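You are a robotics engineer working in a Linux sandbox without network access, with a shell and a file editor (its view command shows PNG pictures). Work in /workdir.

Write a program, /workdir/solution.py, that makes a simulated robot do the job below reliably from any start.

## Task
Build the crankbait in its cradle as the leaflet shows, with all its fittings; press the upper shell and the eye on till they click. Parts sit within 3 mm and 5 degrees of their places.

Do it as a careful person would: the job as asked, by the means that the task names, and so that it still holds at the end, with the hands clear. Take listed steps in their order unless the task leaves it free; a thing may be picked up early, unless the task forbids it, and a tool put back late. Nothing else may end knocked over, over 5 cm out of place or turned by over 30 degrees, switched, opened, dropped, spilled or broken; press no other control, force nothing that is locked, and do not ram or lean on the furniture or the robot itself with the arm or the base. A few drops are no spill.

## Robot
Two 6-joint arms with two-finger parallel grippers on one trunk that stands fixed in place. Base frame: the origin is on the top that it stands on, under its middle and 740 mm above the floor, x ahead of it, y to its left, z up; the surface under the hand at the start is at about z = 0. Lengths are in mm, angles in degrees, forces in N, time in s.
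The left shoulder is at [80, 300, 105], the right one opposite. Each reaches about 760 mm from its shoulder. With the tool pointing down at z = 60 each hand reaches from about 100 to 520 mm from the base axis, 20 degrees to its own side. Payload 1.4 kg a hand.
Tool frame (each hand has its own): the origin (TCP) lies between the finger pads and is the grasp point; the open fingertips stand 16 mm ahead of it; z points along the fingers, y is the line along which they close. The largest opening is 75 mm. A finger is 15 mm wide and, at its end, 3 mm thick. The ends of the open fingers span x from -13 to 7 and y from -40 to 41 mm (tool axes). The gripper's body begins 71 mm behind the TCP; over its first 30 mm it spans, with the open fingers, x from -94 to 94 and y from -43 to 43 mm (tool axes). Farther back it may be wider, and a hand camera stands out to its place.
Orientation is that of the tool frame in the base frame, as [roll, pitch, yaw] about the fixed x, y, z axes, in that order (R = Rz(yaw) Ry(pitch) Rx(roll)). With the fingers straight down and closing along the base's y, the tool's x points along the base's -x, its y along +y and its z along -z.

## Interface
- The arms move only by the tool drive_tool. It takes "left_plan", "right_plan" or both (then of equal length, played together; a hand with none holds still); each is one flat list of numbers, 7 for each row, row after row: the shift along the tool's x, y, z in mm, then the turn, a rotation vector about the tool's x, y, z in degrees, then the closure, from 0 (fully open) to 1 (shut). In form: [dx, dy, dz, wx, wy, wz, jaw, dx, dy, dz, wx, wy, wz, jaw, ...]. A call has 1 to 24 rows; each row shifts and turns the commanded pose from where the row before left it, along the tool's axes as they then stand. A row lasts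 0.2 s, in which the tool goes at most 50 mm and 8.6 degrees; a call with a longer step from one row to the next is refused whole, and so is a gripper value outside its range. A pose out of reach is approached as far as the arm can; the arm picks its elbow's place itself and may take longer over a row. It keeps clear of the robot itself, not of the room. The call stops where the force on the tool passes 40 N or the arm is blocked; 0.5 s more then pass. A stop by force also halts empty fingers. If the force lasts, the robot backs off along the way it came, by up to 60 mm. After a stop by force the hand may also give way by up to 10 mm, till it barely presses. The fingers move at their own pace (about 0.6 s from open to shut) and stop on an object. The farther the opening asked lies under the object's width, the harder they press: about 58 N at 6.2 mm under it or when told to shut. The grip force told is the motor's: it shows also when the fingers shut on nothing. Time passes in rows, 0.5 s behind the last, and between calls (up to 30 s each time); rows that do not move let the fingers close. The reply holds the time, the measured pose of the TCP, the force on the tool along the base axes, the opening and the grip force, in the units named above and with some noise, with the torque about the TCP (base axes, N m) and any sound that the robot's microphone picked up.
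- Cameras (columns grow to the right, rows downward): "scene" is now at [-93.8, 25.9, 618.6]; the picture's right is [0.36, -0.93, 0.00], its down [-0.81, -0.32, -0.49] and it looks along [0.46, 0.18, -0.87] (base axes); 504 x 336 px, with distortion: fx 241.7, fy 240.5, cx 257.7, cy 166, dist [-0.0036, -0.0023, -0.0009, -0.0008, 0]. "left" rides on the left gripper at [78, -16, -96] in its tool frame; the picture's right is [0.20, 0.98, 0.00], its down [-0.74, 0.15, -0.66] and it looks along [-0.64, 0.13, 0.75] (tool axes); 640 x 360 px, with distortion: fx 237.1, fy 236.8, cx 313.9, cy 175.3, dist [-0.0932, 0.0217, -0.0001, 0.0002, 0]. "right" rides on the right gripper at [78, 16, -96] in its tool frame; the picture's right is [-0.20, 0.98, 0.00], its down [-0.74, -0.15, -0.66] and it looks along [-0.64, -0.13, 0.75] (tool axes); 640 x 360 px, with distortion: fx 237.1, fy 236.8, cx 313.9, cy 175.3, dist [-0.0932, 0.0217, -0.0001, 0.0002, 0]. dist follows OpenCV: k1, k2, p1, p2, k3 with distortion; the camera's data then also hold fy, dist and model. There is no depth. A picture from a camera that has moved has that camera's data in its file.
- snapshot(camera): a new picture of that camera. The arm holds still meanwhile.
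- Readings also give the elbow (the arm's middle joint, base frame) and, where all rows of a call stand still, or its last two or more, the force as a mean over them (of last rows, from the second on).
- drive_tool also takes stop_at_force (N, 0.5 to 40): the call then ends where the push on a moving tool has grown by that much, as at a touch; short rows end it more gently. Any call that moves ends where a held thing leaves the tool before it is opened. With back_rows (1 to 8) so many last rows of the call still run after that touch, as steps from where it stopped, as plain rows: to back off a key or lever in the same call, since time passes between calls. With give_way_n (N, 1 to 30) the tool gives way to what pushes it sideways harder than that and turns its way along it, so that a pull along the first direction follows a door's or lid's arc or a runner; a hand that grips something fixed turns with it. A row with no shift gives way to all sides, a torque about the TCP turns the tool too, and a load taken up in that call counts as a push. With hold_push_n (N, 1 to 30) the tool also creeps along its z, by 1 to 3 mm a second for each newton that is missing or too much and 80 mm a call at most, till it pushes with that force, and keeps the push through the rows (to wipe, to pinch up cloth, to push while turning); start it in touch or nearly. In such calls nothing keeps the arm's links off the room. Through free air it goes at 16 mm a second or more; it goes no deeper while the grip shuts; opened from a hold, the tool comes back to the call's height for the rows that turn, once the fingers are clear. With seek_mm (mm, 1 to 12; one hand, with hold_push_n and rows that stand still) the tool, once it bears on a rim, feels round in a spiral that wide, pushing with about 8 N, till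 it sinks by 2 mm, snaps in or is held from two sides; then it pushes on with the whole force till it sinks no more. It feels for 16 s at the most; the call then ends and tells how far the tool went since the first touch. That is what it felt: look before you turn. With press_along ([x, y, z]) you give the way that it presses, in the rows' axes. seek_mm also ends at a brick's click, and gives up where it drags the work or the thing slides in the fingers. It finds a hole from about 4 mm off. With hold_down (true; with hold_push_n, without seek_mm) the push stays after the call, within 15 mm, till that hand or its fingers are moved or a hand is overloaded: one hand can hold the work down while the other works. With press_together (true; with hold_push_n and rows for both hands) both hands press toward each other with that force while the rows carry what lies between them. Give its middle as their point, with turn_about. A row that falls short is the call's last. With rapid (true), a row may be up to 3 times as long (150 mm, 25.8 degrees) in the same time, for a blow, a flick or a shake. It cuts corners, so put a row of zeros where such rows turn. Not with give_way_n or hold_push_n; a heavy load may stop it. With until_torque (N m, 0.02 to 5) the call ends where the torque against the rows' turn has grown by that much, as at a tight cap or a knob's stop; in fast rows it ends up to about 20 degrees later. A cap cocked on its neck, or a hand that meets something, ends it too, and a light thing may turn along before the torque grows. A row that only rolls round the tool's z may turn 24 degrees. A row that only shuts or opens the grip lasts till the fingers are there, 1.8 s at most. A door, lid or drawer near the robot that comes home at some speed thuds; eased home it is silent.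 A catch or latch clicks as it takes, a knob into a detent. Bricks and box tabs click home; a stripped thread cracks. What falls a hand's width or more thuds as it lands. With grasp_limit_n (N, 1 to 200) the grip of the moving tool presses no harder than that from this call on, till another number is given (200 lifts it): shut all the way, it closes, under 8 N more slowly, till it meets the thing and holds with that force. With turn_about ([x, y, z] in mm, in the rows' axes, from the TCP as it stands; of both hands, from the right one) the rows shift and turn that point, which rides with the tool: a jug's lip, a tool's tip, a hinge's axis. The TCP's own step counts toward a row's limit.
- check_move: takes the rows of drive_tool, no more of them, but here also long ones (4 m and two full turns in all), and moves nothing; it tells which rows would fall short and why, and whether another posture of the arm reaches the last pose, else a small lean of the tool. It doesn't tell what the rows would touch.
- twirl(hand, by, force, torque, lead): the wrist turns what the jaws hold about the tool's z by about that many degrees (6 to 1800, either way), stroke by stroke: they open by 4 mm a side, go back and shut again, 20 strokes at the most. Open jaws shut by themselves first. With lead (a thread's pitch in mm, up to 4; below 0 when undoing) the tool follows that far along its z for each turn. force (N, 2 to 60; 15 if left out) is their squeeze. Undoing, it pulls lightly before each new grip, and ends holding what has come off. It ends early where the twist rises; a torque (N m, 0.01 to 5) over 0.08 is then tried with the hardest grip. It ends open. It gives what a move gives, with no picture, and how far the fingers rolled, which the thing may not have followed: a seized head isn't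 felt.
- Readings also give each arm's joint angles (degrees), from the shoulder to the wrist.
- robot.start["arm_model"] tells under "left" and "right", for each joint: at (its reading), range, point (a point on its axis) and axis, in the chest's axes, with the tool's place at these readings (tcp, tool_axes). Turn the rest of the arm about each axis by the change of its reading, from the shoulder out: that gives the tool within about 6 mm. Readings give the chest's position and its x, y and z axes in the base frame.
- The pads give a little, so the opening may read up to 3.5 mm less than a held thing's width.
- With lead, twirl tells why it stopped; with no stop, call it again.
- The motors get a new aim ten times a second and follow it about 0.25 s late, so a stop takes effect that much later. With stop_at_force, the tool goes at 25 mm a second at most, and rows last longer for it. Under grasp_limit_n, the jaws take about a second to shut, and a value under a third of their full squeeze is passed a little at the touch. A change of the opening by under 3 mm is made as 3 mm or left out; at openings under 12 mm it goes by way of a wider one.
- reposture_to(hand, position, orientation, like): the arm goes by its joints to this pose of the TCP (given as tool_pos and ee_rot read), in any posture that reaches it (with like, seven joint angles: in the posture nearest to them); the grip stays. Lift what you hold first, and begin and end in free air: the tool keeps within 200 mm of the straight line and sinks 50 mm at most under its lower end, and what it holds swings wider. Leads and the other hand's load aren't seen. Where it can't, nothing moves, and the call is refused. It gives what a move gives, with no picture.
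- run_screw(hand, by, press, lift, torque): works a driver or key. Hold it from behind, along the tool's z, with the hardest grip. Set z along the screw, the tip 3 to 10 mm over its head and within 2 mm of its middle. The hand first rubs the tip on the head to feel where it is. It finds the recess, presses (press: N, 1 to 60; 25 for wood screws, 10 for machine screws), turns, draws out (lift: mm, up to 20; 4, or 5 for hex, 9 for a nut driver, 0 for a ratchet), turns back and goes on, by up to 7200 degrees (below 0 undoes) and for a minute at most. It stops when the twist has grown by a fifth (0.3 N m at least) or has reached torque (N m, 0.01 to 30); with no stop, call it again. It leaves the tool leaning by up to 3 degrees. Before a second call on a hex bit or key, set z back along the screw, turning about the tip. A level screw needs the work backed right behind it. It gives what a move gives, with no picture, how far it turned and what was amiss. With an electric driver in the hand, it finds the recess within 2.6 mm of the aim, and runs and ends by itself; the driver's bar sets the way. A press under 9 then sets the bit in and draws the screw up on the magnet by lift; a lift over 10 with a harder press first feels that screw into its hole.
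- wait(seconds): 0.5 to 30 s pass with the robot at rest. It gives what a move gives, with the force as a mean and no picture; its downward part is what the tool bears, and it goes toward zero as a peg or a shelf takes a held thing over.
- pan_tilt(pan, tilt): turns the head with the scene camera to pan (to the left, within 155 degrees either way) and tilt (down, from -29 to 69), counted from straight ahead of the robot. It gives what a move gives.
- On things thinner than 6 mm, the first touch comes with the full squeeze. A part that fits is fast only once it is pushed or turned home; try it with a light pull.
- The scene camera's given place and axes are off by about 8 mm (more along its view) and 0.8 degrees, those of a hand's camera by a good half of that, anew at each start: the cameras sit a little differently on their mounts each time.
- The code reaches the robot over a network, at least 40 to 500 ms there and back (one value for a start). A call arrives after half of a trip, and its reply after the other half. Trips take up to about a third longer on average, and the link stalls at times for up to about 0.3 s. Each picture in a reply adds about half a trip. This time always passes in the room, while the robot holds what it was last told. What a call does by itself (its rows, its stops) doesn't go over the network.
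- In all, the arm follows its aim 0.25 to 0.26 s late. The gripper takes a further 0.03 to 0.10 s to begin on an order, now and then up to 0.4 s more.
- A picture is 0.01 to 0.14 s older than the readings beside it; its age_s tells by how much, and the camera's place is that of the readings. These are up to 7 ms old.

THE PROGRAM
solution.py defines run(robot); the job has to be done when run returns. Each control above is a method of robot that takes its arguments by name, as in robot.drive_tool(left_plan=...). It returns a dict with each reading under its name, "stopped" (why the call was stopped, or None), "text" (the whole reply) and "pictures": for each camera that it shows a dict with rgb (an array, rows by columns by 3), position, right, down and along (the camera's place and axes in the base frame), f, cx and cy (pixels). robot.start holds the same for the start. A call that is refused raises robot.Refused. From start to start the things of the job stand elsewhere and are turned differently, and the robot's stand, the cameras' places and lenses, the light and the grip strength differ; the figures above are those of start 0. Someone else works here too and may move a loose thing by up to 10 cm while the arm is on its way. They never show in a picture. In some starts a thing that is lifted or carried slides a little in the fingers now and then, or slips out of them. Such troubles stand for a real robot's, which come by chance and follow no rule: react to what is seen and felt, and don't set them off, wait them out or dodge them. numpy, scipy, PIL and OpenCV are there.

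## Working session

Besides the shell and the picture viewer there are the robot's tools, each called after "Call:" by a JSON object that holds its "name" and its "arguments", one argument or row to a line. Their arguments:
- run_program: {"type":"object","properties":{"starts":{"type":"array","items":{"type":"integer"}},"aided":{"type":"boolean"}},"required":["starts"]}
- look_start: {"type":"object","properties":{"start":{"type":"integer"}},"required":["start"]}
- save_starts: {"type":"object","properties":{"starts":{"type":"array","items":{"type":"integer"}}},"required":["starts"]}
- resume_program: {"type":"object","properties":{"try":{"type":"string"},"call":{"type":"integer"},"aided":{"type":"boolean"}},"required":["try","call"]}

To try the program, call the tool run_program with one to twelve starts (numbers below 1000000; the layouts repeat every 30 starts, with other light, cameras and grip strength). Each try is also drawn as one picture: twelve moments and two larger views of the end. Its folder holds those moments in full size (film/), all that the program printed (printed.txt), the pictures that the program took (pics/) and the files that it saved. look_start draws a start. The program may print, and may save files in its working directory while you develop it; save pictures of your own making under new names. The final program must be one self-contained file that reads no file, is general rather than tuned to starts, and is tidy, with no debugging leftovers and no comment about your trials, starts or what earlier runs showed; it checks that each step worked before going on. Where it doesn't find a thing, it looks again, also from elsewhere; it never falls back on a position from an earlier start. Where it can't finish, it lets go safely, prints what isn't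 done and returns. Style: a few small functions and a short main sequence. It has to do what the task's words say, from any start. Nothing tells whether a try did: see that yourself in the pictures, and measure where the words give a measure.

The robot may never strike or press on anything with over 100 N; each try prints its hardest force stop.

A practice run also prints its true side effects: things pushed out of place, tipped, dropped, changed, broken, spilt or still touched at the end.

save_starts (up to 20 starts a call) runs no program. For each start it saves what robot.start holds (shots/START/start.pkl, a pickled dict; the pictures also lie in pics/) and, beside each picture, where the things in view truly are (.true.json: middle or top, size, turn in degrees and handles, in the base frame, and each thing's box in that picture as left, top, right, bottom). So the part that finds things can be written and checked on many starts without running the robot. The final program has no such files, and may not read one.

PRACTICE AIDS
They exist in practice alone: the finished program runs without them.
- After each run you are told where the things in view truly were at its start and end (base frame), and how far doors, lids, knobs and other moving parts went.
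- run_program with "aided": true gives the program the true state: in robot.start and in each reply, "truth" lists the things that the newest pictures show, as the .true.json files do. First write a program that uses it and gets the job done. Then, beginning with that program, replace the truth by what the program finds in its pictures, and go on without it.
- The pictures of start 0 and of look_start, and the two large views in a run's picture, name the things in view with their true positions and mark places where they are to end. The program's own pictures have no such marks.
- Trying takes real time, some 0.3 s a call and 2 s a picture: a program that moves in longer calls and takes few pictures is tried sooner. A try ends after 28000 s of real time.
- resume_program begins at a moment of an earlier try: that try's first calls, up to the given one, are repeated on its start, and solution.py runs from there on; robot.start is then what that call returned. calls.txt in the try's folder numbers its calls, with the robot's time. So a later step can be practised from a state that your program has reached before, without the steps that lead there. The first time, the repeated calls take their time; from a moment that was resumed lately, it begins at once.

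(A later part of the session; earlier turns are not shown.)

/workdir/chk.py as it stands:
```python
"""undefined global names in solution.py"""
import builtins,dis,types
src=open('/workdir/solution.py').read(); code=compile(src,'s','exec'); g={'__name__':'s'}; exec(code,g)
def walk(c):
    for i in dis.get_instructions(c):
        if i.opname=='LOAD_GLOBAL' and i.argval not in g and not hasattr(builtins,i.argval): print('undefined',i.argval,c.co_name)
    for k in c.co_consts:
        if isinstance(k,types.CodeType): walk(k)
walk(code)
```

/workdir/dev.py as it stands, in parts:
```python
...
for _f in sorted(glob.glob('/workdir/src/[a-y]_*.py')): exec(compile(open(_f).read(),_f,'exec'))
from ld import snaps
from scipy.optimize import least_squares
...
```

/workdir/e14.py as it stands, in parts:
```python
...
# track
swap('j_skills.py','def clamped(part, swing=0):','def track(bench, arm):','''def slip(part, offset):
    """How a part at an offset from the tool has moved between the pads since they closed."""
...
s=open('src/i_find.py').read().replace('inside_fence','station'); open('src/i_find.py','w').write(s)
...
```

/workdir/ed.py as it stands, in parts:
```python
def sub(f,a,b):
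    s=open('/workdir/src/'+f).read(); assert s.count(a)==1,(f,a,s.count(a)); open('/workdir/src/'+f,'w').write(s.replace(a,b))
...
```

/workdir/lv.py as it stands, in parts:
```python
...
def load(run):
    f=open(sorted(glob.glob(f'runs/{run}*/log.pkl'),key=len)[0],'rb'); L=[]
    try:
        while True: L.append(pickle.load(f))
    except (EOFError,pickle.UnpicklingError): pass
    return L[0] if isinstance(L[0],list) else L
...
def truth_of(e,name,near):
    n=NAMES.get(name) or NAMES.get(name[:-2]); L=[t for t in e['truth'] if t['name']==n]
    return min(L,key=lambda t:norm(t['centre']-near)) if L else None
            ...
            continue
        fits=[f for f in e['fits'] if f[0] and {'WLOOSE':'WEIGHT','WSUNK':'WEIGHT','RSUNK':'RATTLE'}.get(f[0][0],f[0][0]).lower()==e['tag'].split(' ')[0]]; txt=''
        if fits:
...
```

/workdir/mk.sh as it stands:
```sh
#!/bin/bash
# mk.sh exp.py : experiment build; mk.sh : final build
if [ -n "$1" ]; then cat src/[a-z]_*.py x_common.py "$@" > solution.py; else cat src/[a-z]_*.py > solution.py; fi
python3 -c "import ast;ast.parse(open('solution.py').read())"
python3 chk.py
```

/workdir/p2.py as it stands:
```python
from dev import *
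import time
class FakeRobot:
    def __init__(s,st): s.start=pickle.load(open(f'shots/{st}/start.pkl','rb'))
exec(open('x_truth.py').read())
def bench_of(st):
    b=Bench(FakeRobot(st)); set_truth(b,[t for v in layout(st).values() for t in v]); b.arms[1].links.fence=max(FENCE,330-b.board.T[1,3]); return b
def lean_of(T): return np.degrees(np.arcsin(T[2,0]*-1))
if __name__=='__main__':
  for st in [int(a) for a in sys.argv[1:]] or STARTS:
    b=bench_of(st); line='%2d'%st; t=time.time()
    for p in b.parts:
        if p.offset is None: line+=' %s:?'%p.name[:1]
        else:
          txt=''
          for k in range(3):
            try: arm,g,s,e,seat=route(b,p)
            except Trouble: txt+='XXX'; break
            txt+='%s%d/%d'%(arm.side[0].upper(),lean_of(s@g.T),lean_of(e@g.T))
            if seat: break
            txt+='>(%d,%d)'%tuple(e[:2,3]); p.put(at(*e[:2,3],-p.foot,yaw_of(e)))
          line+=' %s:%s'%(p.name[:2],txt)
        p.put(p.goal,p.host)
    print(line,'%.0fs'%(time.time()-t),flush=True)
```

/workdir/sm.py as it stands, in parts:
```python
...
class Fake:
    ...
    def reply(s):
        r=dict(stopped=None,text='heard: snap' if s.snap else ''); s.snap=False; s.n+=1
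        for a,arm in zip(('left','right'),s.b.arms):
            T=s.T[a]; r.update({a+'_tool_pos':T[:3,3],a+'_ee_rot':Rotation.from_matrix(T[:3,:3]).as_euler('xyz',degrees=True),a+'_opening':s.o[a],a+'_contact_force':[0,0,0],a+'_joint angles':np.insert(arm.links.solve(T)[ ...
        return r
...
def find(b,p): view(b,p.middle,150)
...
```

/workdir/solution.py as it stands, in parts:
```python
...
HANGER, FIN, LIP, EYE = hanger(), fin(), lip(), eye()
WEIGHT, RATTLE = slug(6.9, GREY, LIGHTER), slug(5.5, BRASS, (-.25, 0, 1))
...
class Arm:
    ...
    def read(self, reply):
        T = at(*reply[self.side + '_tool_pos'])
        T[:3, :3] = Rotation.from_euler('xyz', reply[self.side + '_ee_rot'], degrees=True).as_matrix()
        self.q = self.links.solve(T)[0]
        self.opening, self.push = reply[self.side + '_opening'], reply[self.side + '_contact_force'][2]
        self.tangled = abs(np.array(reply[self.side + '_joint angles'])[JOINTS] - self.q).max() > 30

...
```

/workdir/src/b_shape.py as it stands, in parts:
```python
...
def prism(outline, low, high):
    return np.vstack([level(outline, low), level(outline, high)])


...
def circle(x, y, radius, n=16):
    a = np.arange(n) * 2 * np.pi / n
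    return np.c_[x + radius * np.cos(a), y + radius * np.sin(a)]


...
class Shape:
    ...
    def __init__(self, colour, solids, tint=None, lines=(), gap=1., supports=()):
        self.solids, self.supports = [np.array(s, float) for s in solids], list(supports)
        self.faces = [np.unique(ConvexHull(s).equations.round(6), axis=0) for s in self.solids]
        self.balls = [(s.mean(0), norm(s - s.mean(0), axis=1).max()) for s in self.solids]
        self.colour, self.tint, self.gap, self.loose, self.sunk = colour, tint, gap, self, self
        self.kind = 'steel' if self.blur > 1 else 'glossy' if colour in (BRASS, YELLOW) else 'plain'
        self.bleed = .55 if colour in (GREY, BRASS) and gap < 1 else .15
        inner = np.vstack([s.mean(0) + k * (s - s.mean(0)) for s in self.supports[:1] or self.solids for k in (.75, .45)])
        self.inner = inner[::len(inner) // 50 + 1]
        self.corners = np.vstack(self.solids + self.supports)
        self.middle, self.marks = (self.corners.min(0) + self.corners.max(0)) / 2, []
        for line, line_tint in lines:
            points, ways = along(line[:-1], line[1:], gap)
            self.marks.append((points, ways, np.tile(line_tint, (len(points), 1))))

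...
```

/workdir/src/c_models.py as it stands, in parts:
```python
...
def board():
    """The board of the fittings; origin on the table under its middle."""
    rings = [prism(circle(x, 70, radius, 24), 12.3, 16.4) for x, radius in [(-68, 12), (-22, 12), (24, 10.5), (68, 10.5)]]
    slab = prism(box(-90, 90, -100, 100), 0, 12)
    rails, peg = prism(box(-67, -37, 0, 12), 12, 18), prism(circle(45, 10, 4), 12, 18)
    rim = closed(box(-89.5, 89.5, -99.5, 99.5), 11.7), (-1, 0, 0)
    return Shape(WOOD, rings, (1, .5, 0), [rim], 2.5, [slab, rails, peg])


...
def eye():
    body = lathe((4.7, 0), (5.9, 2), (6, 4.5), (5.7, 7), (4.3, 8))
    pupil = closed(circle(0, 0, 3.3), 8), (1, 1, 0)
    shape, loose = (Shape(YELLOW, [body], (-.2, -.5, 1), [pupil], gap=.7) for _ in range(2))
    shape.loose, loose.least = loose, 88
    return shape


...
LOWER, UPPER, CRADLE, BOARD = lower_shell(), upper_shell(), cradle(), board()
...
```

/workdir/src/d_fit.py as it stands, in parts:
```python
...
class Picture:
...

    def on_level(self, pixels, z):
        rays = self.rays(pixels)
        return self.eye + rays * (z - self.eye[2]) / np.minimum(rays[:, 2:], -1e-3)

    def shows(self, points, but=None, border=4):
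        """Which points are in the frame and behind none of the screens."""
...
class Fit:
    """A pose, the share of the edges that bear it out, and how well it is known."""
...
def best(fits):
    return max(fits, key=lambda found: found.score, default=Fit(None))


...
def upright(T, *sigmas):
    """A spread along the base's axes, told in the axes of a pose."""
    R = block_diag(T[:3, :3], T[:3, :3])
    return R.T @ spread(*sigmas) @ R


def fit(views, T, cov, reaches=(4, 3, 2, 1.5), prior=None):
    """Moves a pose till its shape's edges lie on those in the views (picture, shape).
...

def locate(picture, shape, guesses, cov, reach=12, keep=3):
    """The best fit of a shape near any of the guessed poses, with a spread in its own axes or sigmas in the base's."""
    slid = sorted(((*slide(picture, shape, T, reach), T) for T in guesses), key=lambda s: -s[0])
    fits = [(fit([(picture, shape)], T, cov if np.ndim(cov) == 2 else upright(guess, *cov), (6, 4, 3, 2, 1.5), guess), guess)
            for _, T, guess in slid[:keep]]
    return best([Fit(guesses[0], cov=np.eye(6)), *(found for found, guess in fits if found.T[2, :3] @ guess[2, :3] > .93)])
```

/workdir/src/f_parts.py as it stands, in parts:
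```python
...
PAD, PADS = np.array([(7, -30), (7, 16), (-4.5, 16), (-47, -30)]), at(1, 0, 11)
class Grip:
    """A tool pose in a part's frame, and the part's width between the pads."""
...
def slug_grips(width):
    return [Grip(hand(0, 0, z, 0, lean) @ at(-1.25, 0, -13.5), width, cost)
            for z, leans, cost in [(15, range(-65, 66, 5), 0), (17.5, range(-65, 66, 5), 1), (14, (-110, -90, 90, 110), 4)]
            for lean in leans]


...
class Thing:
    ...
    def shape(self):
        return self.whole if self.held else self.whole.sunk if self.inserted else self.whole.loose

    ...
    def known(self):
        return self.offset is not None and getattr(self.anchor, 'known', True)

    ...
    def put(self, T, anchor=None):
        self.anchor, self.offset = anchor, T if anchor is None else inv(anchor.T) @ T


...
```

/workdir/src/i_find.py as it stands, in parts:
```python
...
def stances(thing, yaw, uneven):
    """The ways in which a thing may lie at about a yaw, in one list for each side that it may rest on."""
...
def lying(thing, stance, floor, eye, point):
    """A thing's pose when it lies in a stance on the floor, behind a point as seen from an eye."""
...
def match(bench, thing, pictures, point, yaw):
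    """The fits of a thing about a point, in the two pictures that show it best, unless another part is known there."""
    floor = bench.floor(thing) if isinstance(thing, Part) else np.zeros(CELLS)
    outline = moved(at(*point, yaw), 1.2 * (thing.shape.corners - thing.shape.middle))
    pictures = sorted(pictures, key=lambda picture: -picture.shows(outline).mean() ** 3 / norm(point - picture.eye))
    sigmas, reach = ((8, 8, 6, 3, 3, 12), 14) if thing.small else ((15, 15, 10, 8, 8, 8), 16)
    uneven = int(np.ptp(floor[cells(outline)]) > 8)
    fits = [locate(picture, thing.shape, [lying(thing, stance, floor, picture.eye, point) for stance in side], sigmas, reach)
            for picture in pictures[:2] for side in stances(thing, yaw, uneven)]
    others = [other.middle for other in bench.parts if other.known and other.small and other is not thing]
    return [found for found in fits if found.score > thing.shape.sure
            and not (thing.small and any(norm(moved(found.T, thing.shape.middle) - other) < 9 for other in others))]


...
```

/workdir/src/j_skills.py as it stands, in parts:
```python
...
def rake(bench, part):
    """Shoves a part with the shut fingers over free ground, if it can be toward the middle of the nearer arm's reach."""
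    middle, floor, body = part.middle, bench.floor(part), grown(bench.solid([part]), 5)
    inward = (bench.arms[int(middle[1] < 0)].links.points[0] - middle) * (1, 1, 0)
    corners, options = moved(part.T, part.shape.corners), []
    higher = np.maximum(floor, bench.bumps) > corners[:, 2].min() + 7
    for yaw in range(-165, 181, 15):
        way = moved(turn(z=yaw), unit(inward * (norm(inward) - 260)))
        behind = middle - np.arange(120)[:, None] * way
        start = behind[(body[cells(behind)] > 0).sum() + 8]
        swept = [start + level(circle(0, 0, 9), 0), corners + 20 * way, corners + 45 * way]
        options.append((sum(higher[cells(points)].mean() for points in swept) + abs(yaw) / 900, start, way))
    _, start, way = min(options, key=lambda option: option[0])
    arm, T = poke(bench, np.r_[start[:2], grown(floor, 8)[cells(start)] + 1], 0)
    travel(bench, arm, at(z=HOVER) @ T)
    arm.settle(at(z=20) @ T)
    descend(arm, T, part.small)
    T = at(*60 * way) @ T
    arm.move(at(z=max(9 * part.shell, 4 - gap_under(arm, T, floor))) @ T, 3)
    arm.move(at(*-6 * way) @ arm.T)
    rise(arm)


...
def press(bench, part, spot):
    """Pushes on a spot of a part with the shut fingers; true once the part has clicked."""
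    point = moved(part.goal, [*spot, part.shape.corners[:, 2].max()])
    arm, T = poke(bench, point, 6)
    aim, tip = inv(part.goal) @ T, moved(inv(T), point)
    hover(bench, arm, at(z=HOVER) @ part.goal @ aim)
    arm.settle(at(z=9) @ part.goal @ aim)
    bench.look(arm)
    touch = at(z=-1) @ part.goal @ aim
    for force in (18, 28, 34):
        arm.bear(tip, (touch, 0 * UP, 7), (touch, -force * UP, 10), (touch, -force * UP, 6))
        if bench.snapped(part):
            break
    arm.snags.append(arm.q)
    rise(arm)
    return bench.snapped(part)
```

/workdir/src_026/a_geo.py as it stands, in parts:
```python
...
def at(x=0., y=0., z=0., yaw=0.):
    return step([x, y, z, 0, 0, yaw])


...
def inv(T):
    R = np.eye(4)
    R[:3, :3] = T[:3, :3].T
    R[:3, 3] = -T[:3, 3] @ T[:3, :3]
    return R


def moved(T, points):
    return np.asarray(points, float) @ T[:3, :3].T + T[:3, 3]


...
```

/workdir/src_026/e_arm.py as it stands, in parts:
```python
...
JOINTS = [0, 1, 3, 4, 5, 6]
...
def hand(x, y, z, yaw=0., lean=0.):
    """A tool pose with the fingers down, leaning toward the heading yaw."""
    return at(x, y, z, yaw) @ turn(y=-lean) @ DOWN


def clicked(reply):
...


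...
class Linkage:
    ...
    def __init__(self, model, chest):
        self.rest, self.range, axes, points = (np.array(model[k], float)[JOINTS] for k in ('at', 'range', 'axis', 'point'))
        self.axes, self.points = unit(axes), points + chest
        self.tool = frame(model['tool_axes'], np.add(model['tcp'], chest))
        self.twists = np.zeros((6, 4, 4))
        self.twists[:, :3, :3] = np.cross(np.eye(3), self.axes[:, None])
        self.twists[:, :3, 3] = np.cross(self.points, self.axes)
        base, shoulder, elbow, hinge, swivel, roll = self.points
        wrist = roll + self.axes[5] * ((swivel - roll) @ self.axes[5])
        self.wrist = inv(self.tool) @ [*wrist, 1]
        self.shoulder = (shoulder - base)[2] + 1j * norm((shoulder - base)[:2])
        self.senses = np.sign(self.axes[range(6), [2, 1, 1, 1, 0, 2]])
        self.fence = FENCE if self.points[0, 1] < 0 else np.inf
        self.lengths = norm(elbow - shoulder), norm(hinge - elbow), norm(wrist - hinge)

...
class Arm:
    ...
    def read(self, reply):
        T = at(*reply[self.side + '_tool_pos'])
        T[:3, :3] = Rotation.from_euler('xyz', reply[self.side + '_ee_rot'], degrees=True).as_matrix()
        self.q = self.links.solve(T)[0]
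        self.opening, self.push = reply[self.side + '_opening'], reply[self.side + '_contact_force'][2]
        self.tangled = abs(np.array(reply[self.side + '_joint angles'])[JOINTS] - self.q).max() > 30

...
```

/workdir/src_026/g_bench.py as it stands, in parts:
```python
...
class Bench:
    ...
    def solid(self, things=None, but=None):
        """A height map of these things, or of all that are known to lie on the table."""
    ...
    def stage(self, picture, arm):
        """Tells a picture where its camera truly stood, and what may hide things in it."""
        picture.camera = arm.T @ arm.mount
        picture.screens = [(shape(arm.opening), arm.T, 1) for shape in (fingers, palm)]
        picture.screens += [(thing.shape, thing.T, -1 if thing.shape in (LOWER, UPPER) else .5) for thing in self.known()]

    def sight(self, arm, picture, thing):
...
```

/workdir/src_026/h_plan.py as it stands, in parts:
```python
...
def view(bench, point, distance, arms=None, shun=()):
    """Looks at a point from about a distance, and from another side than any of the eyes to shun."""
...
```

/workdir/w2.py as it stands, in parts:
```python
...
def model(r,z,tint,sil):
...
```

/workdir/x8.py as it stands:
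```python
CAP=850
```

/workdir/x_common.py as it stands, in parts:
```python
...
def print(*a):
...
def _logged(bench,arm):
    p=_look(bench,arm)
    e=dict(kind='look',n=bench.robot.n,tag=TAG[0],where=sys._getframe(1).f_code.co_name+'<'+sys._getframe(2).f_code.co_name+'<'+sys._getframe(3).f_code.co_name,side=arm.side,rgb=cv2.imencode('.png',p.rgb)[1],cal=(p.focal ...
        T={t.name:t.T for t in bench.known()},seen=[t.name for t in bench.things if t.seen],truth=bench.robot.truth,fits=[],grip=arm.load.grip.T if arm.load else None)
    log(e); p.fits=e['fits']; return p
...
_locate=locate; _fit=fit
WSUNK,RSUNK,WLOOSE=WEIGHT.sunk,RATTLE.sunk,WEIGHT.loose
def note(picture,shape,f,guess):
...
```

```bash
cd /workdir && python - <<'EOF'
from ed import *
sub('j_skills.py','''    aim, tip = inv(part.goal) @ T, moved(inv(T), point)
''','''    tip = moved(inv(T), point)
    aim = inv(part.goal) @ T @ at((tip[0] - PADS[0, 3]) / 2.8)
''')
sub('j_skills.py','''    """Pushes on a spot of a part with the shut fingers; true once the part has clicked."""''','''    """Pushes on a spot of a part with the shut fingers, their edge a little past it; true once the part has clicked."""''')
EOF
cat src/a_geo.py; awk 'length>120{print FILENAME":"FNR": "length}' src/*.py
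```

```text
"""Builds the crankbait in its cradle, in the order of the leaflet.

Every thing is found by fitting its drawn shape to the edges in a hand camera's
picture. The arms are steered by those fits, since their own readings are off by
more than the half millimetre of play that the fittings have.
Lengths are in mm, angles in degrees; poses are 4 x 4 matrices.
"""
import contextlib
import functools
import itertools

import cv2
import numpy as np
from scipy.linalg import block_diag
from scipy.ndimage import gaussian_filter1d
from scipy.spatial import ConvexHull
from scipy.spatial.transform import Rotation

norm = np.linalg.norm
UP = np.array([0., 0., 1.])


class Trouble(Exception):
    """A step did not work."""


# ---------------------------------------------------------------- poses

def step(v):
    """The pose made of a shift v[:3] and a rotation vector v[3:]."""
    T = np.eye(4)
    T[:3, :3] = cv2.Rodrigues(np.radians(np.array(v[3:], float)))[0]
    T[:3, 3] = v[:3]
    return T


def unstep(T):
    return np.r_[T[:3, 3], Rotation.from_matrix(T[:3, :3]).as_rotvec(degrees=True)]


def at(x=0., y=0., z=0., yaw=0.):
    return step([x, y, z, 0, 0, yaw])


def turn(x=0., y=0., z=0.):
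    return step([0, 0, 0, x, y, z])


def frame(axes, origin):
    u, _, vt = np.linalg.svd(np.array(axes, float).T)
    T = at(*origin)
    T[:3, :3] = u @ vt
    return T


def inv(T):
    R = np.eye(4)
    R[:3, :3] = T[:3, :3].T
    R[:3, 3] = -T[:3, 3] @ T[:3, :3]
    return R


def moved(T, points):
    return np.asarray(points, float) @ T[:3, :3].T + T[:3, 3]


def unit(v):
    return v / (norm(v, axis=-1, keepdims=True) + 1e-12)


def yaw_of(T):
    return np.degrees(np.arctan2(T[1, 0], T[0, 0]))


def tilt_of(T):
    return np.degrees(np.arccos(np.clip(T[2, 2], -1, 1)))


def wrap(angle):
    return (angle + 180) % 360 - 180

src/b_shape.py:54: 122
src/c_models.py:66: 122
src/d_fit.py:216: 125
src/d_fit.py:218: 123
src/e_arm.py:81: 123
src/f_parts.py:39: 123
src/g_bench.py:80: 122
src/i_find.py:141: 125
src/j_skills.py:115: 121
```

```bash
cd /workdir && python - <<'EOF'
from ed import *
sub('b_shape.py','''        inner = np.vstack([s.mean(0) + k * (s - s.mean(0)) for s in self.supports[:1] or self.solids for k in (.75, .45)])
''','''        bulk = self.supports[:1] or self.solids
        inner = np.vstack([solid.mean(0) + k * (solid - solid.mean(0)) for solid in bulk for k in (.75, .45)])
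''')
sub('c_models.py','''    rings = [prism(circle(x, 70, radius, 24), 12.3, 16.4) for x, radius in [(-68, 12), (-22, 12), (24, 10.5), (68, 10.5)]]
''','''    rings = [prism(circle(x, 70, radius, 24), 12.3, 16.4)
             for x, radius in [(-68, 12), (-22, 12), (24, 10.5), (68, 10.5)]]
''')
sub('d_fit.py','''    fits = [(fit([(picture, shape)], T, cov if np.ndim(cov) == 2 else upright(guess, *cov), (6, 4, 3, 2, 1.5), guess), guess)
            for _, T, guess in slid[:keep]]
    return best([Fit(guesses[0], cov=np.eye(6)), *(found for found, guess in fits if found.T[2, :3] @ guess[2, :3] > .93)])
''','''    fits = [Fit(guesses[0], cov=np.eye(6))]
    for _, T, guess in slid[:3]:
        found = fit([(picture, shape)], T, cov if np.ndim(cov) == 2 else upright(guess, *cov), (6, 4, 3, 2, 1.5), guess)
        if found.T[2, :3] @ guess[2, :3] > .93:
            fits.append(found)
    return best(fits)
''')
sub('d_fit.py','def locate(picture, shape, guesses, cov, reach=12, keep=3):','def locate(picture, shape, guesses, cov, reach):')
sub('e_arm.py','''        self.rest, self.range, axes, points = (np.array(model[k], float)[JOINTS] for k in ('at', 'range', 'axis', 'point'))
''','''        self.rest, self.range, axes, points = (np.array(model[key], float)[JOINTS]
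                                               for key in ('at', 'range', 'axis', 'point'))
''')
sub('f_parts.py','''    return [Grip(hand(0, 0, z, 0, lean) @ at(-1.25, 0, -13.5), width, cost)
            for z, leans, cost in [(15, range(-65, 66, 5), 0), (17.5, range(-65, 66, 5), 1), (14, (-110, -90, 90, 110), 4)]
            for lean in leans]
''','''    standing, lying = range(-65, 66, 5), (-110, -90, 90, 110)
    return [Grip(hand(0, 0, z, 0, lean) @ at(-1.25, 0, -13.5), width, cost)
            for z, leans, cost in [(15, standing, 0), (17.5, standing, 1), (14, lying, 4)] for lean in leans]
''')
sub('g_bench.py','''        picture.screens += [(thing.shape, thing.T, -1 if thing.shape in (LOWER, UPPER) else .5) for thing in self.known()]
''','''        picture.screens += [(thing.shape, thing.T, -1 if thing.shell else .5) for thing in self.known()]
''')
sub('i_find.py','''    fits = [locate(picture, thing.shape, [lying(thing, stance, floor, picture.eye, point) for stance in side], sigmas, reach)
            for picture in pictures[:2] for side in stances(thing, yaw, uneven)]
''','''    guesses = [(picture, [lying(thing, stance, floor, picture.eye, point) for stance in side])
               for picture in pictures[:2] for side in stances(thing, yaw, uneven)]
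    fits = [locate(picture, thing.shape, poses, sigmas, reach) for picture, poses in guesses]
''')
sub('j_skills.py','''"""Shoves a part with the shut fingers over free ground, if it can be toward the middle of the nearer arm's reach."""''','''"""Shoves a part with the shut fingers over free ground, if it can toward the middle of the nearer arm's reach."""''')
EOF
grep -n "locate(" src/*.py | grep -v "def " | cut -c1-170; awk 'length>120{print FILENAME":"FNR": "length}' src/*.py; grep -l "left the tool\|slipped" runs/*/printed.txt | tr '\n' ' '; grep -h -o ".\{60\}slipped out" runs/02*/printed.txt | head -20
```

```text
src/g_bench.py:88:        found = locate(picture, thing.shape, [thing.T], loose, 6)
src/g_bench.py:90:            found = locate(picture, thing.shape, [thing.T @ turn(z=yaw) for yaw in range(-8, 9, 2)], loose, 36)
src/i_find.py:143:    fits = [locate(picture, thing.shape, poses, sigmas, reach) for picture, poses in guesses]
src/i_find.py:156:    fits = [locate(picture, part.shape, [part.T], (5, 5, 5, 6, 6, 8), 16)]
src/i_find.py:167:    found = locate(picture, part.shape, [first.T], cov, 20 if part.small else 12)
src/i_find.py:265:                                             or locate(picture, RINGS, [found.T], [1] * 6, 1).score > .6):
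src/j_skills.py:14:    firsts = [locate(*views[-1], [at(z=z) @ T], cov, 20).T for z in range(-25, 26, 5)]
src/j_skills.py:26:    found = locate(bench.look(arm), part.shape, [part.T], sigmas, reach)
src/j_skills.py:56:        slid = locate(picture, part.shape, swung, in_hand(part.offset, 2.5, .5, 2.5, 1, 6, twist), 10)
runs/016_start3/printed.txt runs/019_start1/printed.txt runs/019_start13/printed.txt runs/019_start15/printed.txt runs/019_start21/printed.txt runs/022_start67/printed.txt runs/024_start37/printed.txt runs/024_start41/printed.txt runs/025_start47/printed.txt runs/025_start49/printed.txt runs/026_start73/printed.txt 
```

```bash
cd /workdir && cat > t13.py <<'EOF'
from lv import *
for d in sorted(glob.glob('runs/0[12][0-9]_start*')):
    try: L=load(d[5:])
    except Exception: continue
    for i,e in enumerate(L):
        if e['kind']=='drive_tool' and 'left the tool' in str(e['r'].get('stopped')):
            side='left' if 'left_plan' in e['kw'] else 'right'
            nxt=[x for x in L[i:] if x['kind']=='look' and x['truth']][:6]
            ts=[truth_of(x,e['tag'],np.array(e['r'][side+'_tool_pos'])) for x in nxt]; ts=[t for t in ts if t]
            print(d[5:],e['n'],e['tag'],e.get('where'),e['r'][side+'_tool_pos'],[(list(map(int,t['centre'])),t['tilt']) for t in ts[-1:]])
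EOF
python t13.py | cut -c1-200; ls x*.py; cat x7.py 2>/dev/null | head -50
```

```text
x1.py
x2.py
x3.py
x4.py
x5.py
x6.py
x7.py
x8.py
x9.py
x_common.py
x_truth.py
def run(robot):
    robot=Spy(robot); bench=Bench(robot)
    try:
        arm=bench.arms[0]; arm.set_jaws(0,30)
        def tau():
            r=robot.last; T,ax,pt=arm.links.chain(arm.q); return np.cross(ax,T[:3,3]-pt)@np.array(r['left_contact_force'])/1000+ax@np.array(r['left_moment'])
        X=[];Y=[]
        P=lambda z,dx=0,dy=0,lean=0: hand(230+dx,-60+dy+200,z,-40,lean)
        arm.settle(P(120)); arm.settle(P(60))
        for dz,dx,dy in [(16,0,0),(6,0,0),(-4,0,0),(-4,8,0),(-4,-8,0),(-4,0,8),(-4,0,-8),(-10,0,0),(16,0,0)]:
            arm.settle(P(dz,dx,dy),free=False); X.append(arm.q-arm.aim); Y.append(tau()); print(robot.last['left_tool_pos'],robot.last['left_contact_force'],X[-1],Y[-1])
        X=np.array(X);Y=np.array(Y); print('k',np.array([np.polyfit(X[:,j],Y[:,j],1)[0] for j in range(6)])*57.3,np.array([np.corrcoef(X[:,j],Y[:,j])[0,1] for j in range(6)]))
        arm.settle(P(40)); print('free',arm.q-arm.aim)
        arm.play([arm.aim+arm.trim]*10,hold_push_n=20,press_along=(-arm.T[2,:3]).tolist()); print(robot.last['left_tool_pos'],robot.last['left_contact_force'])
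        arm.move(at(z=60)@arm.T); print(robot.last['left_tool_pos'],arm.q-arm.aim)
        T=arm.links.pose(arm.q); q=arm.q; t=robot.last['clock']
        r=robot.reposture_to(hand='left',position=robot.last['left_tool_pos'],orientation=robot.last['left_ee_rot'],like=robot.last['left_joint angles']); print(r['text'][:200],r['clock']-t,r['left_tool_pos']); arm.read(r); arm.aim=q
        arm.settle(P(40),free=False); print('after',arm.q-arm.aim)
    finally: dump()Traceback (most recent call last):
  File "/workdir/t13.py", line 6, in <module>
    if e['kind']=='drive_tool' and 'left the tool' in str(e['r'].get('stopped')):
       ~^^^^^^^^
TypeError: tuple indices must be integers or slices, not str
```

```bash
cd /workdir && sed -i 's#runs/0\[12\]\[0-9\]_start\*#runs/02[0-9]_start*#; s#glob.glob(\(.*\))):#glob.glob(\1)+glob.glob("runs/019_*")):#' t13.py && python t13.py 2>&1 | cut -c1-200; grep -h -B1 "slipped out" runs/02*/printed.txt | cut -c1-200 | head -40
```

```text
019_start1 228 lower shell None [181.5, 9.6, 54.0] [([189, 20, 10], 0)]
019_start1 266 lower shell None [261.2, -23.0, 89.1] [([223, 2, 17], 9)]
019_start13 251 hanger 1 None [240.2, 167.4, 37.9] [([250, 173, 20], 43)]
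019_start15 201 lower shell None [246.3, 30.8, 83.5] [([219, 14, 45], 0)]
019_start15 292 lower shell None [300.8, 63.8, 87.9] [([271, 20, 44], 0)]
019_start21 474 upper shell None [359.7, 288.0, 80.6] [([374, 356, 53], 7)]
022_start67 321 hanger 2 bear<hook_in [286.3, 90.8, 45.4] [([282, 99, 20], 43)]
024_start37 248 hanger 1 bear<hook_in [247.9, 140.1, 44.5] [([242, 146, 11], 0)]
024_start41 275 hanger 2 move<rise [267.4, -83.2, 70.0] [([282, -101, 13], 0)]
025_start47 536 weight 2 swing<travel [264.6, 631.0, 196.9] [([328, -126, 34], 0)]
025_start49 663 lip move<rise [266.0, -50.6, 38.2] [([284, -45, 1], 90)]
026_start73 274 rattle 1 swing<travel [131.0, 63.8, 59.3] [([137, 64, 41], 90)]
#100 weight 1; #142 weight 2; #186 rattle 1; #227 rattle 2; #274 hanger 1; #301 hanger 2;   #321 (right hand): the held thing left the tool;
the hanger 2 slipped out; trying again
--
#58 lower shell; #88 weight 1; #120 weight 2; #157 rattle 1; #194 rattle 2; #229 hanger 1;   #248 (right hand): the held thing left the tool;
the hanger 1 slipped out; trying again
--
#58 lower shell; #90 weight 1; #126 weight 2; #159 rattle 1; #198 rattle 2; #239 hanger 1; #265 hanger 2;   #275 (right hand): the held thing left the tool;
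the hanger 2 slipped out; trying again
--
  #187 (left hand): the arm was blocked; the comma
the weight 2 slipped out; trying again
--
  #536 (left hand): the held thing left the tool; 
the weight 2 slipped out; trying again
--
  #663 (right hand): the held thing left the tool;
the lip slipped out; trying again
--
  #274  (right hand): the held thing left the tool
the rattle 1 slipped out; trying again
```

```bash
cd /workdir && python - <<'EOF'
from ed import *
sub('a_geo.py','''

def wrap(angle):
    return (angle + 180) % 360 - 180
''','')
s=open('dev.py').read()
if 'def wrap' not in s: open('dev.py','w').write(s.replace("from ld import snaps","wrap=lambda a:(a+180)%360-180\nfrom ld import snaps",1))
s=open('x_common.py').read()
s=s.replace("WSUNK,RSUNK,WLOOSE=WEIGHT.sunk,RATTLE.sunk,WEIGHT.loose","WSUNK,RSUNK,WLOOSE,EYEL=WEIGHT.sunk,RATTLE.sunk,WEIGHT.loose,EYE.loose"); open('x_common.py','w').write(s)
s=open('lv.py').read()
s=s.replace("WSUNK,RSUNK,WLOOSE=WEIGHT.sunk,RATTLE.sunk,WEIGHT.loose","WSUNK,RSUNK,WLOOSE,EYEL=WEIGHT.sunk,RATTLE.sunk,WEIGHT.loose,EYE.loose").replace("{'WLOOSE':'WEIGHT',","{'EYEL':'EYE','WLOOSE':'WEIGHT',"); open('lv.py','w').write(s)
EOF
grep -n "wrap" src/*.py x_common.py x8.py sm.py | head; ./mk.sh; python - <<'EOF'
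import ast,re
s=open('/workdir/solution.py').read(); t=ast.parse(s)
names=[n.name for n in ast.walk(t) if isinstance(n,(ast.FunctionDef,ast.ClassDef))]+[x.id for n in t.body if isinstance(n,ast.Assign) for y in n.targets for x in ast.walk(y) if isinstance(x,ast.Name)]
print([n for n in names if len(re.findall(r'\b'+n+r'\b',s))<2])
attrs=set(re.findall(r'self\.(\w+)',s)); print([a for a in attrs if len(re.findall(r'\.'+a+r'\b',s))<2])
EOF
(python sm.py 15 | tail -15 | cut -c1-250) & (python sm.py 5 | tail -15 | cut -c1-250 > /tmp/sm5.txt); wait; cat /tmp/sm5.txt
```

```text
['run', 'on_level']
['cost', 'push', 'rows']
lower shell; lower shell; weight 1; rp0.0 weight 1; weight 2; weight 2; rattle 1; rattle 1; lower shell; rattle 1; rattle 1; rattle 2; rp0.0 rattle 2; hanger 1; hanger 1; hanger 2; rp0.0 hanger 2; lip; rp0.0 lip; fin; rp0.0 fin; 
lower shell; lower shell; weight 1; weight 1; weight 2; weight 2; rattle 1; rattle 1; lower shell; rattle 1; rattle 1; rattle 2; rp0.0 rattle 2; rattle 2; hanger 1; hanger 1; Traceback (most recent call last):
  File "/workdir/src/j_skills.py", line 139, in pick
    arm, grip, pose, _, _ = route(bench, part)
                            ~~~~~^^^^^^^^^^^^^
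  File "/workdir/src/h_plan.py", line 111, in route
    raise Trouble(f'no hand can move the {part.name}')
Trouble: no hand can move the fin

During handling of the above exception, another exception occurred:

Traceback (most recent call last):
  File "/workdir/sm.py", line 47, in <module>
    assemble(b); withdraw(b); print('\n',st,R.n,'fence',b.arms[1].links.fence,'parked room',b.arms[1].links.room(PARKED,b.arms[1].links.pose(PARKED)),b.arms[1].links.pose(PARKED)[:3,3])
    ~~~~~~~~^^^
  File "<string>", line 80, in assemble
  File "/workdir/sm.py", line 41, in advance
    def advance(b,p): print(p.name,end='; ',flush=True); _adv(b,p)
                                                         ~~~~^^^^^
  File "<string>", line 64, in advance
  File "/workdir/src/j_skills.py", line 142, in pick
    rake(bench, part)
    ~~~~^^^^^^^^^^^^^
  File "/workdir/src/j_skills.py", line 127, in rake
    arm, T = poke(bench, np.r_[start[:2], grown(floor, 8)[cells(start)] + 1], 0)
             ~~~~^^^^^^^^^^^^^^^^^^^^^^^^^^^^^^^^^^^^^^^^^^^^^^^^^^^^^^^^^^^^^^^
  File "/workdir/src/j_skills.py", line 110, in poke
    bench.arms[a].set_jaws(0, 30)
    ~~~~~~~~~~~~~~~~~~~~~~^^^^^^^
  File "/workdir/src/e_arm.py", line 271, in set_jaws
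    self.play([self.aim + self.trim], grasp_limit_n=force)
    ~~~~~~~~~^^^^^^^^^^^^^^^^^^^^^^^^^^^^^^^^^^^^^^^^^^^^^
  File "/workdir/src/e_arm.py", line 200, in play
    reply = self.robot.drive_tool(**{self.side + '_plan': rows[k:k + 24].ravel().tolist()}, **options)
  File "/workdir/sm.py", line 24, in drive_tool
    elif 'set_jaws' in names: s.o[a]=g.width-1.2 if 'pick' in names else 0
                                     ^^^^^^^
AttributeError: 'NoneType' object has no attribute 'width'
Traceback (most recent call last):
  File "/workdir/src/j_skills.py", line 139, in pick
    arm, grip, pose, _, _ = route(bench, part)
                            ~~~~~^^^^^^^^^^^^^
  File "/workdir/src/h_plan.py", line 111, in route
    raise Trouble(f'no hand can move the {part.name}')
Trouble: no hand can move the hanger 1

During handling of the above exception, another exception occurred:

Traceback (most recent call last):
  File "/workdir/sm.py", line 47, in <module>
    assemble(b); withdraw(b); print('\n',st,R.n,'fence',b.arms[1].links.fence,'parked room',b.arms[1].links.room(PARKED,b.arms[1].links.pose(PARKED)),b.arms[1].links.pose(PARKED)[:3,3])
    ~~~~~~~~^^^
  File "<string>", line 80, in assemble
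  File "/workdir/sm.py", line 41, in advance
    def advance(b,p): print(p.name,end='; ',flush=True); _adv(b,p)
                                                         ~~~~^^^^^
  File "<string>", line 64, in advance
  File "/workdir/src/j_skills.py", line 142, in pick
    rake(bench, part)
    ~~~~^^^^^^^^^^^^^
  File "/workdir/src/j_skills.py", line 127, in rake
    arm, T = poke(bench, np.r_[start[:2], grown(floor, 8)[cells(start)] + 1], 0)
             ~~~~^^^^^^^^^^^^^^^^^^^^^^^^^^^^^^^^^^^^^^^^^^^^^^^^^^^^^^^^^^^^^^^
  File "/workdir/src/j_skills.py", line 110, in poke
    bench.arms[a].set_jaws(0, 30)
    ~~~~~~~~~~~~~~~~~~~~~~^^^^^^^
  File "/workdir/src/e_arm.py", line 271, in set_jaws
    self.play([self.aim + self.trim], grasp_limit_n=force)
    ~~~~~~~~~^^^^^^^^^^^^^^^^^^^^^^^^^^^^^^^^^^^^^^^^^^^^^
  File "/workdir/src/e_arm.py", line 200, in play
    reply = self.robot.drive_tool(**{self.side + '_plan': rows[k:k + 24].ravel().tolist()}, **options)
  File "/workdir/sm.py", line 24, in drive_tool
    elif 'set_jaws' in names: s.o[a]=g.width-1.2 if 'pick' in names else 0
                                     ^^^^^^^
AttributeError: 'NoneType' object has no attribute 'width'
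```

```bash
cd /workdir && cat sm.py | cut -c1-260
```

```text
"""smoke test with a perfect kinematic robot and no pictures"""
exec(open('p2.py').read().split("if __name__")[0].replace('from dev import *',"exec(open('dev.py').read())"))
exec(open('src/z_main.py').read())
class Fake:
    Refused=type('Refused',(Exception,),{})
    def __init__(s,st):
        s.start=pickle.load(open(f'shots/{st}/start.pkl','rb')); s.T={}; s.o={'left':75,'right':75}; s.n=0; s.b=None; s.snap=False
        for a in('left','right'):
            T=at(*s.start[a+'_tool_pos']); T[:3,:3]=Rotation.from_euler('xyz',s.start[a+'_ee_rot'],degrees=True).as_matrix(); s.T[a]=T
    def reply(s):
        r=dict(stopped=None,text='heard: snap' if s.snap else ''); s.snap=False; s.n+=1
        for a,arm in zip(('left','right'),s.b.arms):
            T=s.T[a]; r.update({a+'_tool_pos':T[:3,3],a+'_ee_rot':Rotation.from_matrix(T[:3,:3]).as_euler('xyz',degrees=True),a+'_opening':s.o[a],a+'_contact_force':[0,0,0],a+'_joint angles':np.insert(arm.links.solve(T)[0],2,0)})
        return r
    def drive_tool(s,**k):
        a='left' if 'left_plan' in k else 'right'; rows=np.reshape(k[a+'_plan'],(-1,7)); assert len(rows)<=24 and norm(rows[:,:3],axis=1).max()<50 and norm(rows[:,3:6],axis=1).max()<8.6
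        for r in rows: s.T[a]=s.T[a]@step(r[:6])
        f=sys._getframe(1); names=[]
        while f: 
            names.append(f.f_code.co_name)
            if f.f_code.co_name=='pick': g=f.f_locals.get('grip')
            f=f.f_back
        if rows[-1,6]<1: s.o[a]=75*(1-rows[-1,6])
        elif 'set_jaws' in names: s.o[a]=g.width-1.2 if 'pick' in names else 0
        if 'press' in names and 'bear' in names: s.snap=rng.random()<.3
        if 'bear' in names: s.T[a]=s.b.arms[a=='right'].links.pose(s.b.arms[a=='right'].solve(sys._getframe(2).f_locals['stages'][-1][0])[0]); s.fix=a
        r=s.reply()
        if 'bear' in names: r['stopped']='x'
        return r
    def reposture_to(s,hand,position,orientation,like):
        T=at(*position); T[:3,:3]=Rotation.from_euler('xyz',orientation,degrees=True).as_matrix(); print('rp%.1f'%norm(T[:3,3]-s.T[hand][:3,3]),end=' '); s.T[hand]=T; return s.reply()
rng=np.random.default_rng(0)
class Pic: pass
def look(b,arm):
    p=Pic(); p.eye=(arm.T@arm.mount)[:3,3]; p.arm=arm; b.cradle.seen=True; return p
Bench.look=look; track=lambda b,a: b.look(a); refit=lambda *a: None; seated=lambda b,p: True
def find(b,p): view(b,p.middle,150)
_w=work_in
def work_in(b,a,p,s): return _w(b,a,p,s) and rng.random()<.6
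_adv=advance
def advance(b,p): print(p.name,end='; ',flush=True); _adv(b,p)
for st in map(int,sys.argv[1:]):
    R=Fake(st); b=Bench(R); R.b=b; set_truth(b,[t for v in layout(st).values() for t in v]); b.surveyed=True; b.arms[1].links.fence=max(FENCE,330-b.board.T[1,3])
    for p in b.parts:
        p.flat=p.on_board is not None
        if not p.known: p.put(at(200,-20,0))
    assemble(b); withdraw(b); print('\n',st,R.n,'fence',b.arms[1].links.fence,'parked room',b.arms[1].links.room(PARKED,b.arms[1].links.pose(PARKED)),b.arms[1].links.pose(PARKED)[:3,3])
```

```bash
cd /workdir && python - <<'EOF'
from ed import *
s=open('sm.py').read()
s=s.replace("def find(b,p): view(b,p.middle,150)","def find(b,p): p.put(at(z=max(0,-moved(p.T,p.shape.corners)[:,2].min()))@p.T); view(b,p.middle,150)"); open('sm.py','w').write(s)
sub('d_fit.py','''    def on_level(self, pixels, z):
        rays = self.rays(pixels)
        return self.eye + rays * (z - self.eye[2]) / np.minimum(rays[:, 2:], -1e-3)

''','')
sub('e_arm.py',"self.opening, self.push = reply[self.side + '_opening'], reply[self.side + '_contact_force'][2]","self.opening = reply[self.side + '_opening']")
s=open('x_common.py').read()
s=s.replace("push=arm.push","push=bench.robot.last[arm.side+'_contact_force'][2]"); open('x_common.py','w').write(s)
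EOF
grep -n "\.push\|on_level" src/*.py x_common.py x8.py | cut -c1-100; (python sm.py 15 2>&1| tail -5 | cut -c1-650) & (python sm.py 5 2>&1| tail -5 | cut -c1-650 > /tmp/sm5.txt); wait; cat /tmp/sm5.txt
```

```text
lower shell; lower shell; weight 1; rp0.0 weight 1; weight 2; weight 2; rattle 1; rattle 1; lower shell; rattle 1; rattle 1; rattle 2; rp0.0 rattle 2; hanger 1; hanger 1; hanger 2; rp0.0 hanger 2; lip; rp0.0 lip; fin; rp0.0 fin; fin; upper shell; rp0.0 upper shell; upper shell; eye; rp0.0 eye; rp0.0 
 15 285 fence 485 parked room 12.78176071480788 [ 305.67 -389.5   543.94]
lower shell; lower shell; weight 1; weight 1; weight 2; weight 2; rattle 1; rattle 1; lower shell; rattle 1; rattle 1; rattle 2; rp0.0 rattle 2; rattle 2; hanger 1; hanger 1; hanger 1; hanger 2; rp0.0 hanger 2; hanger 2; lip; rp0.0 lip; fin; rp0.0 fin; upper shell; rp0.0 upper shell; eye; rp0.0 eye; rp0.0 
 5 299 fence 485 parked room 12.758134892459282 [ 305.55 -389.42  544.16]
```

```bash
cd /workdir && ./mk.sh x8.py && cp -r src src_027 && cp solution.py sol_027.py && python -c "import ast;ast.parse(open('solution.py').read())"
```

```text
(no output)
```

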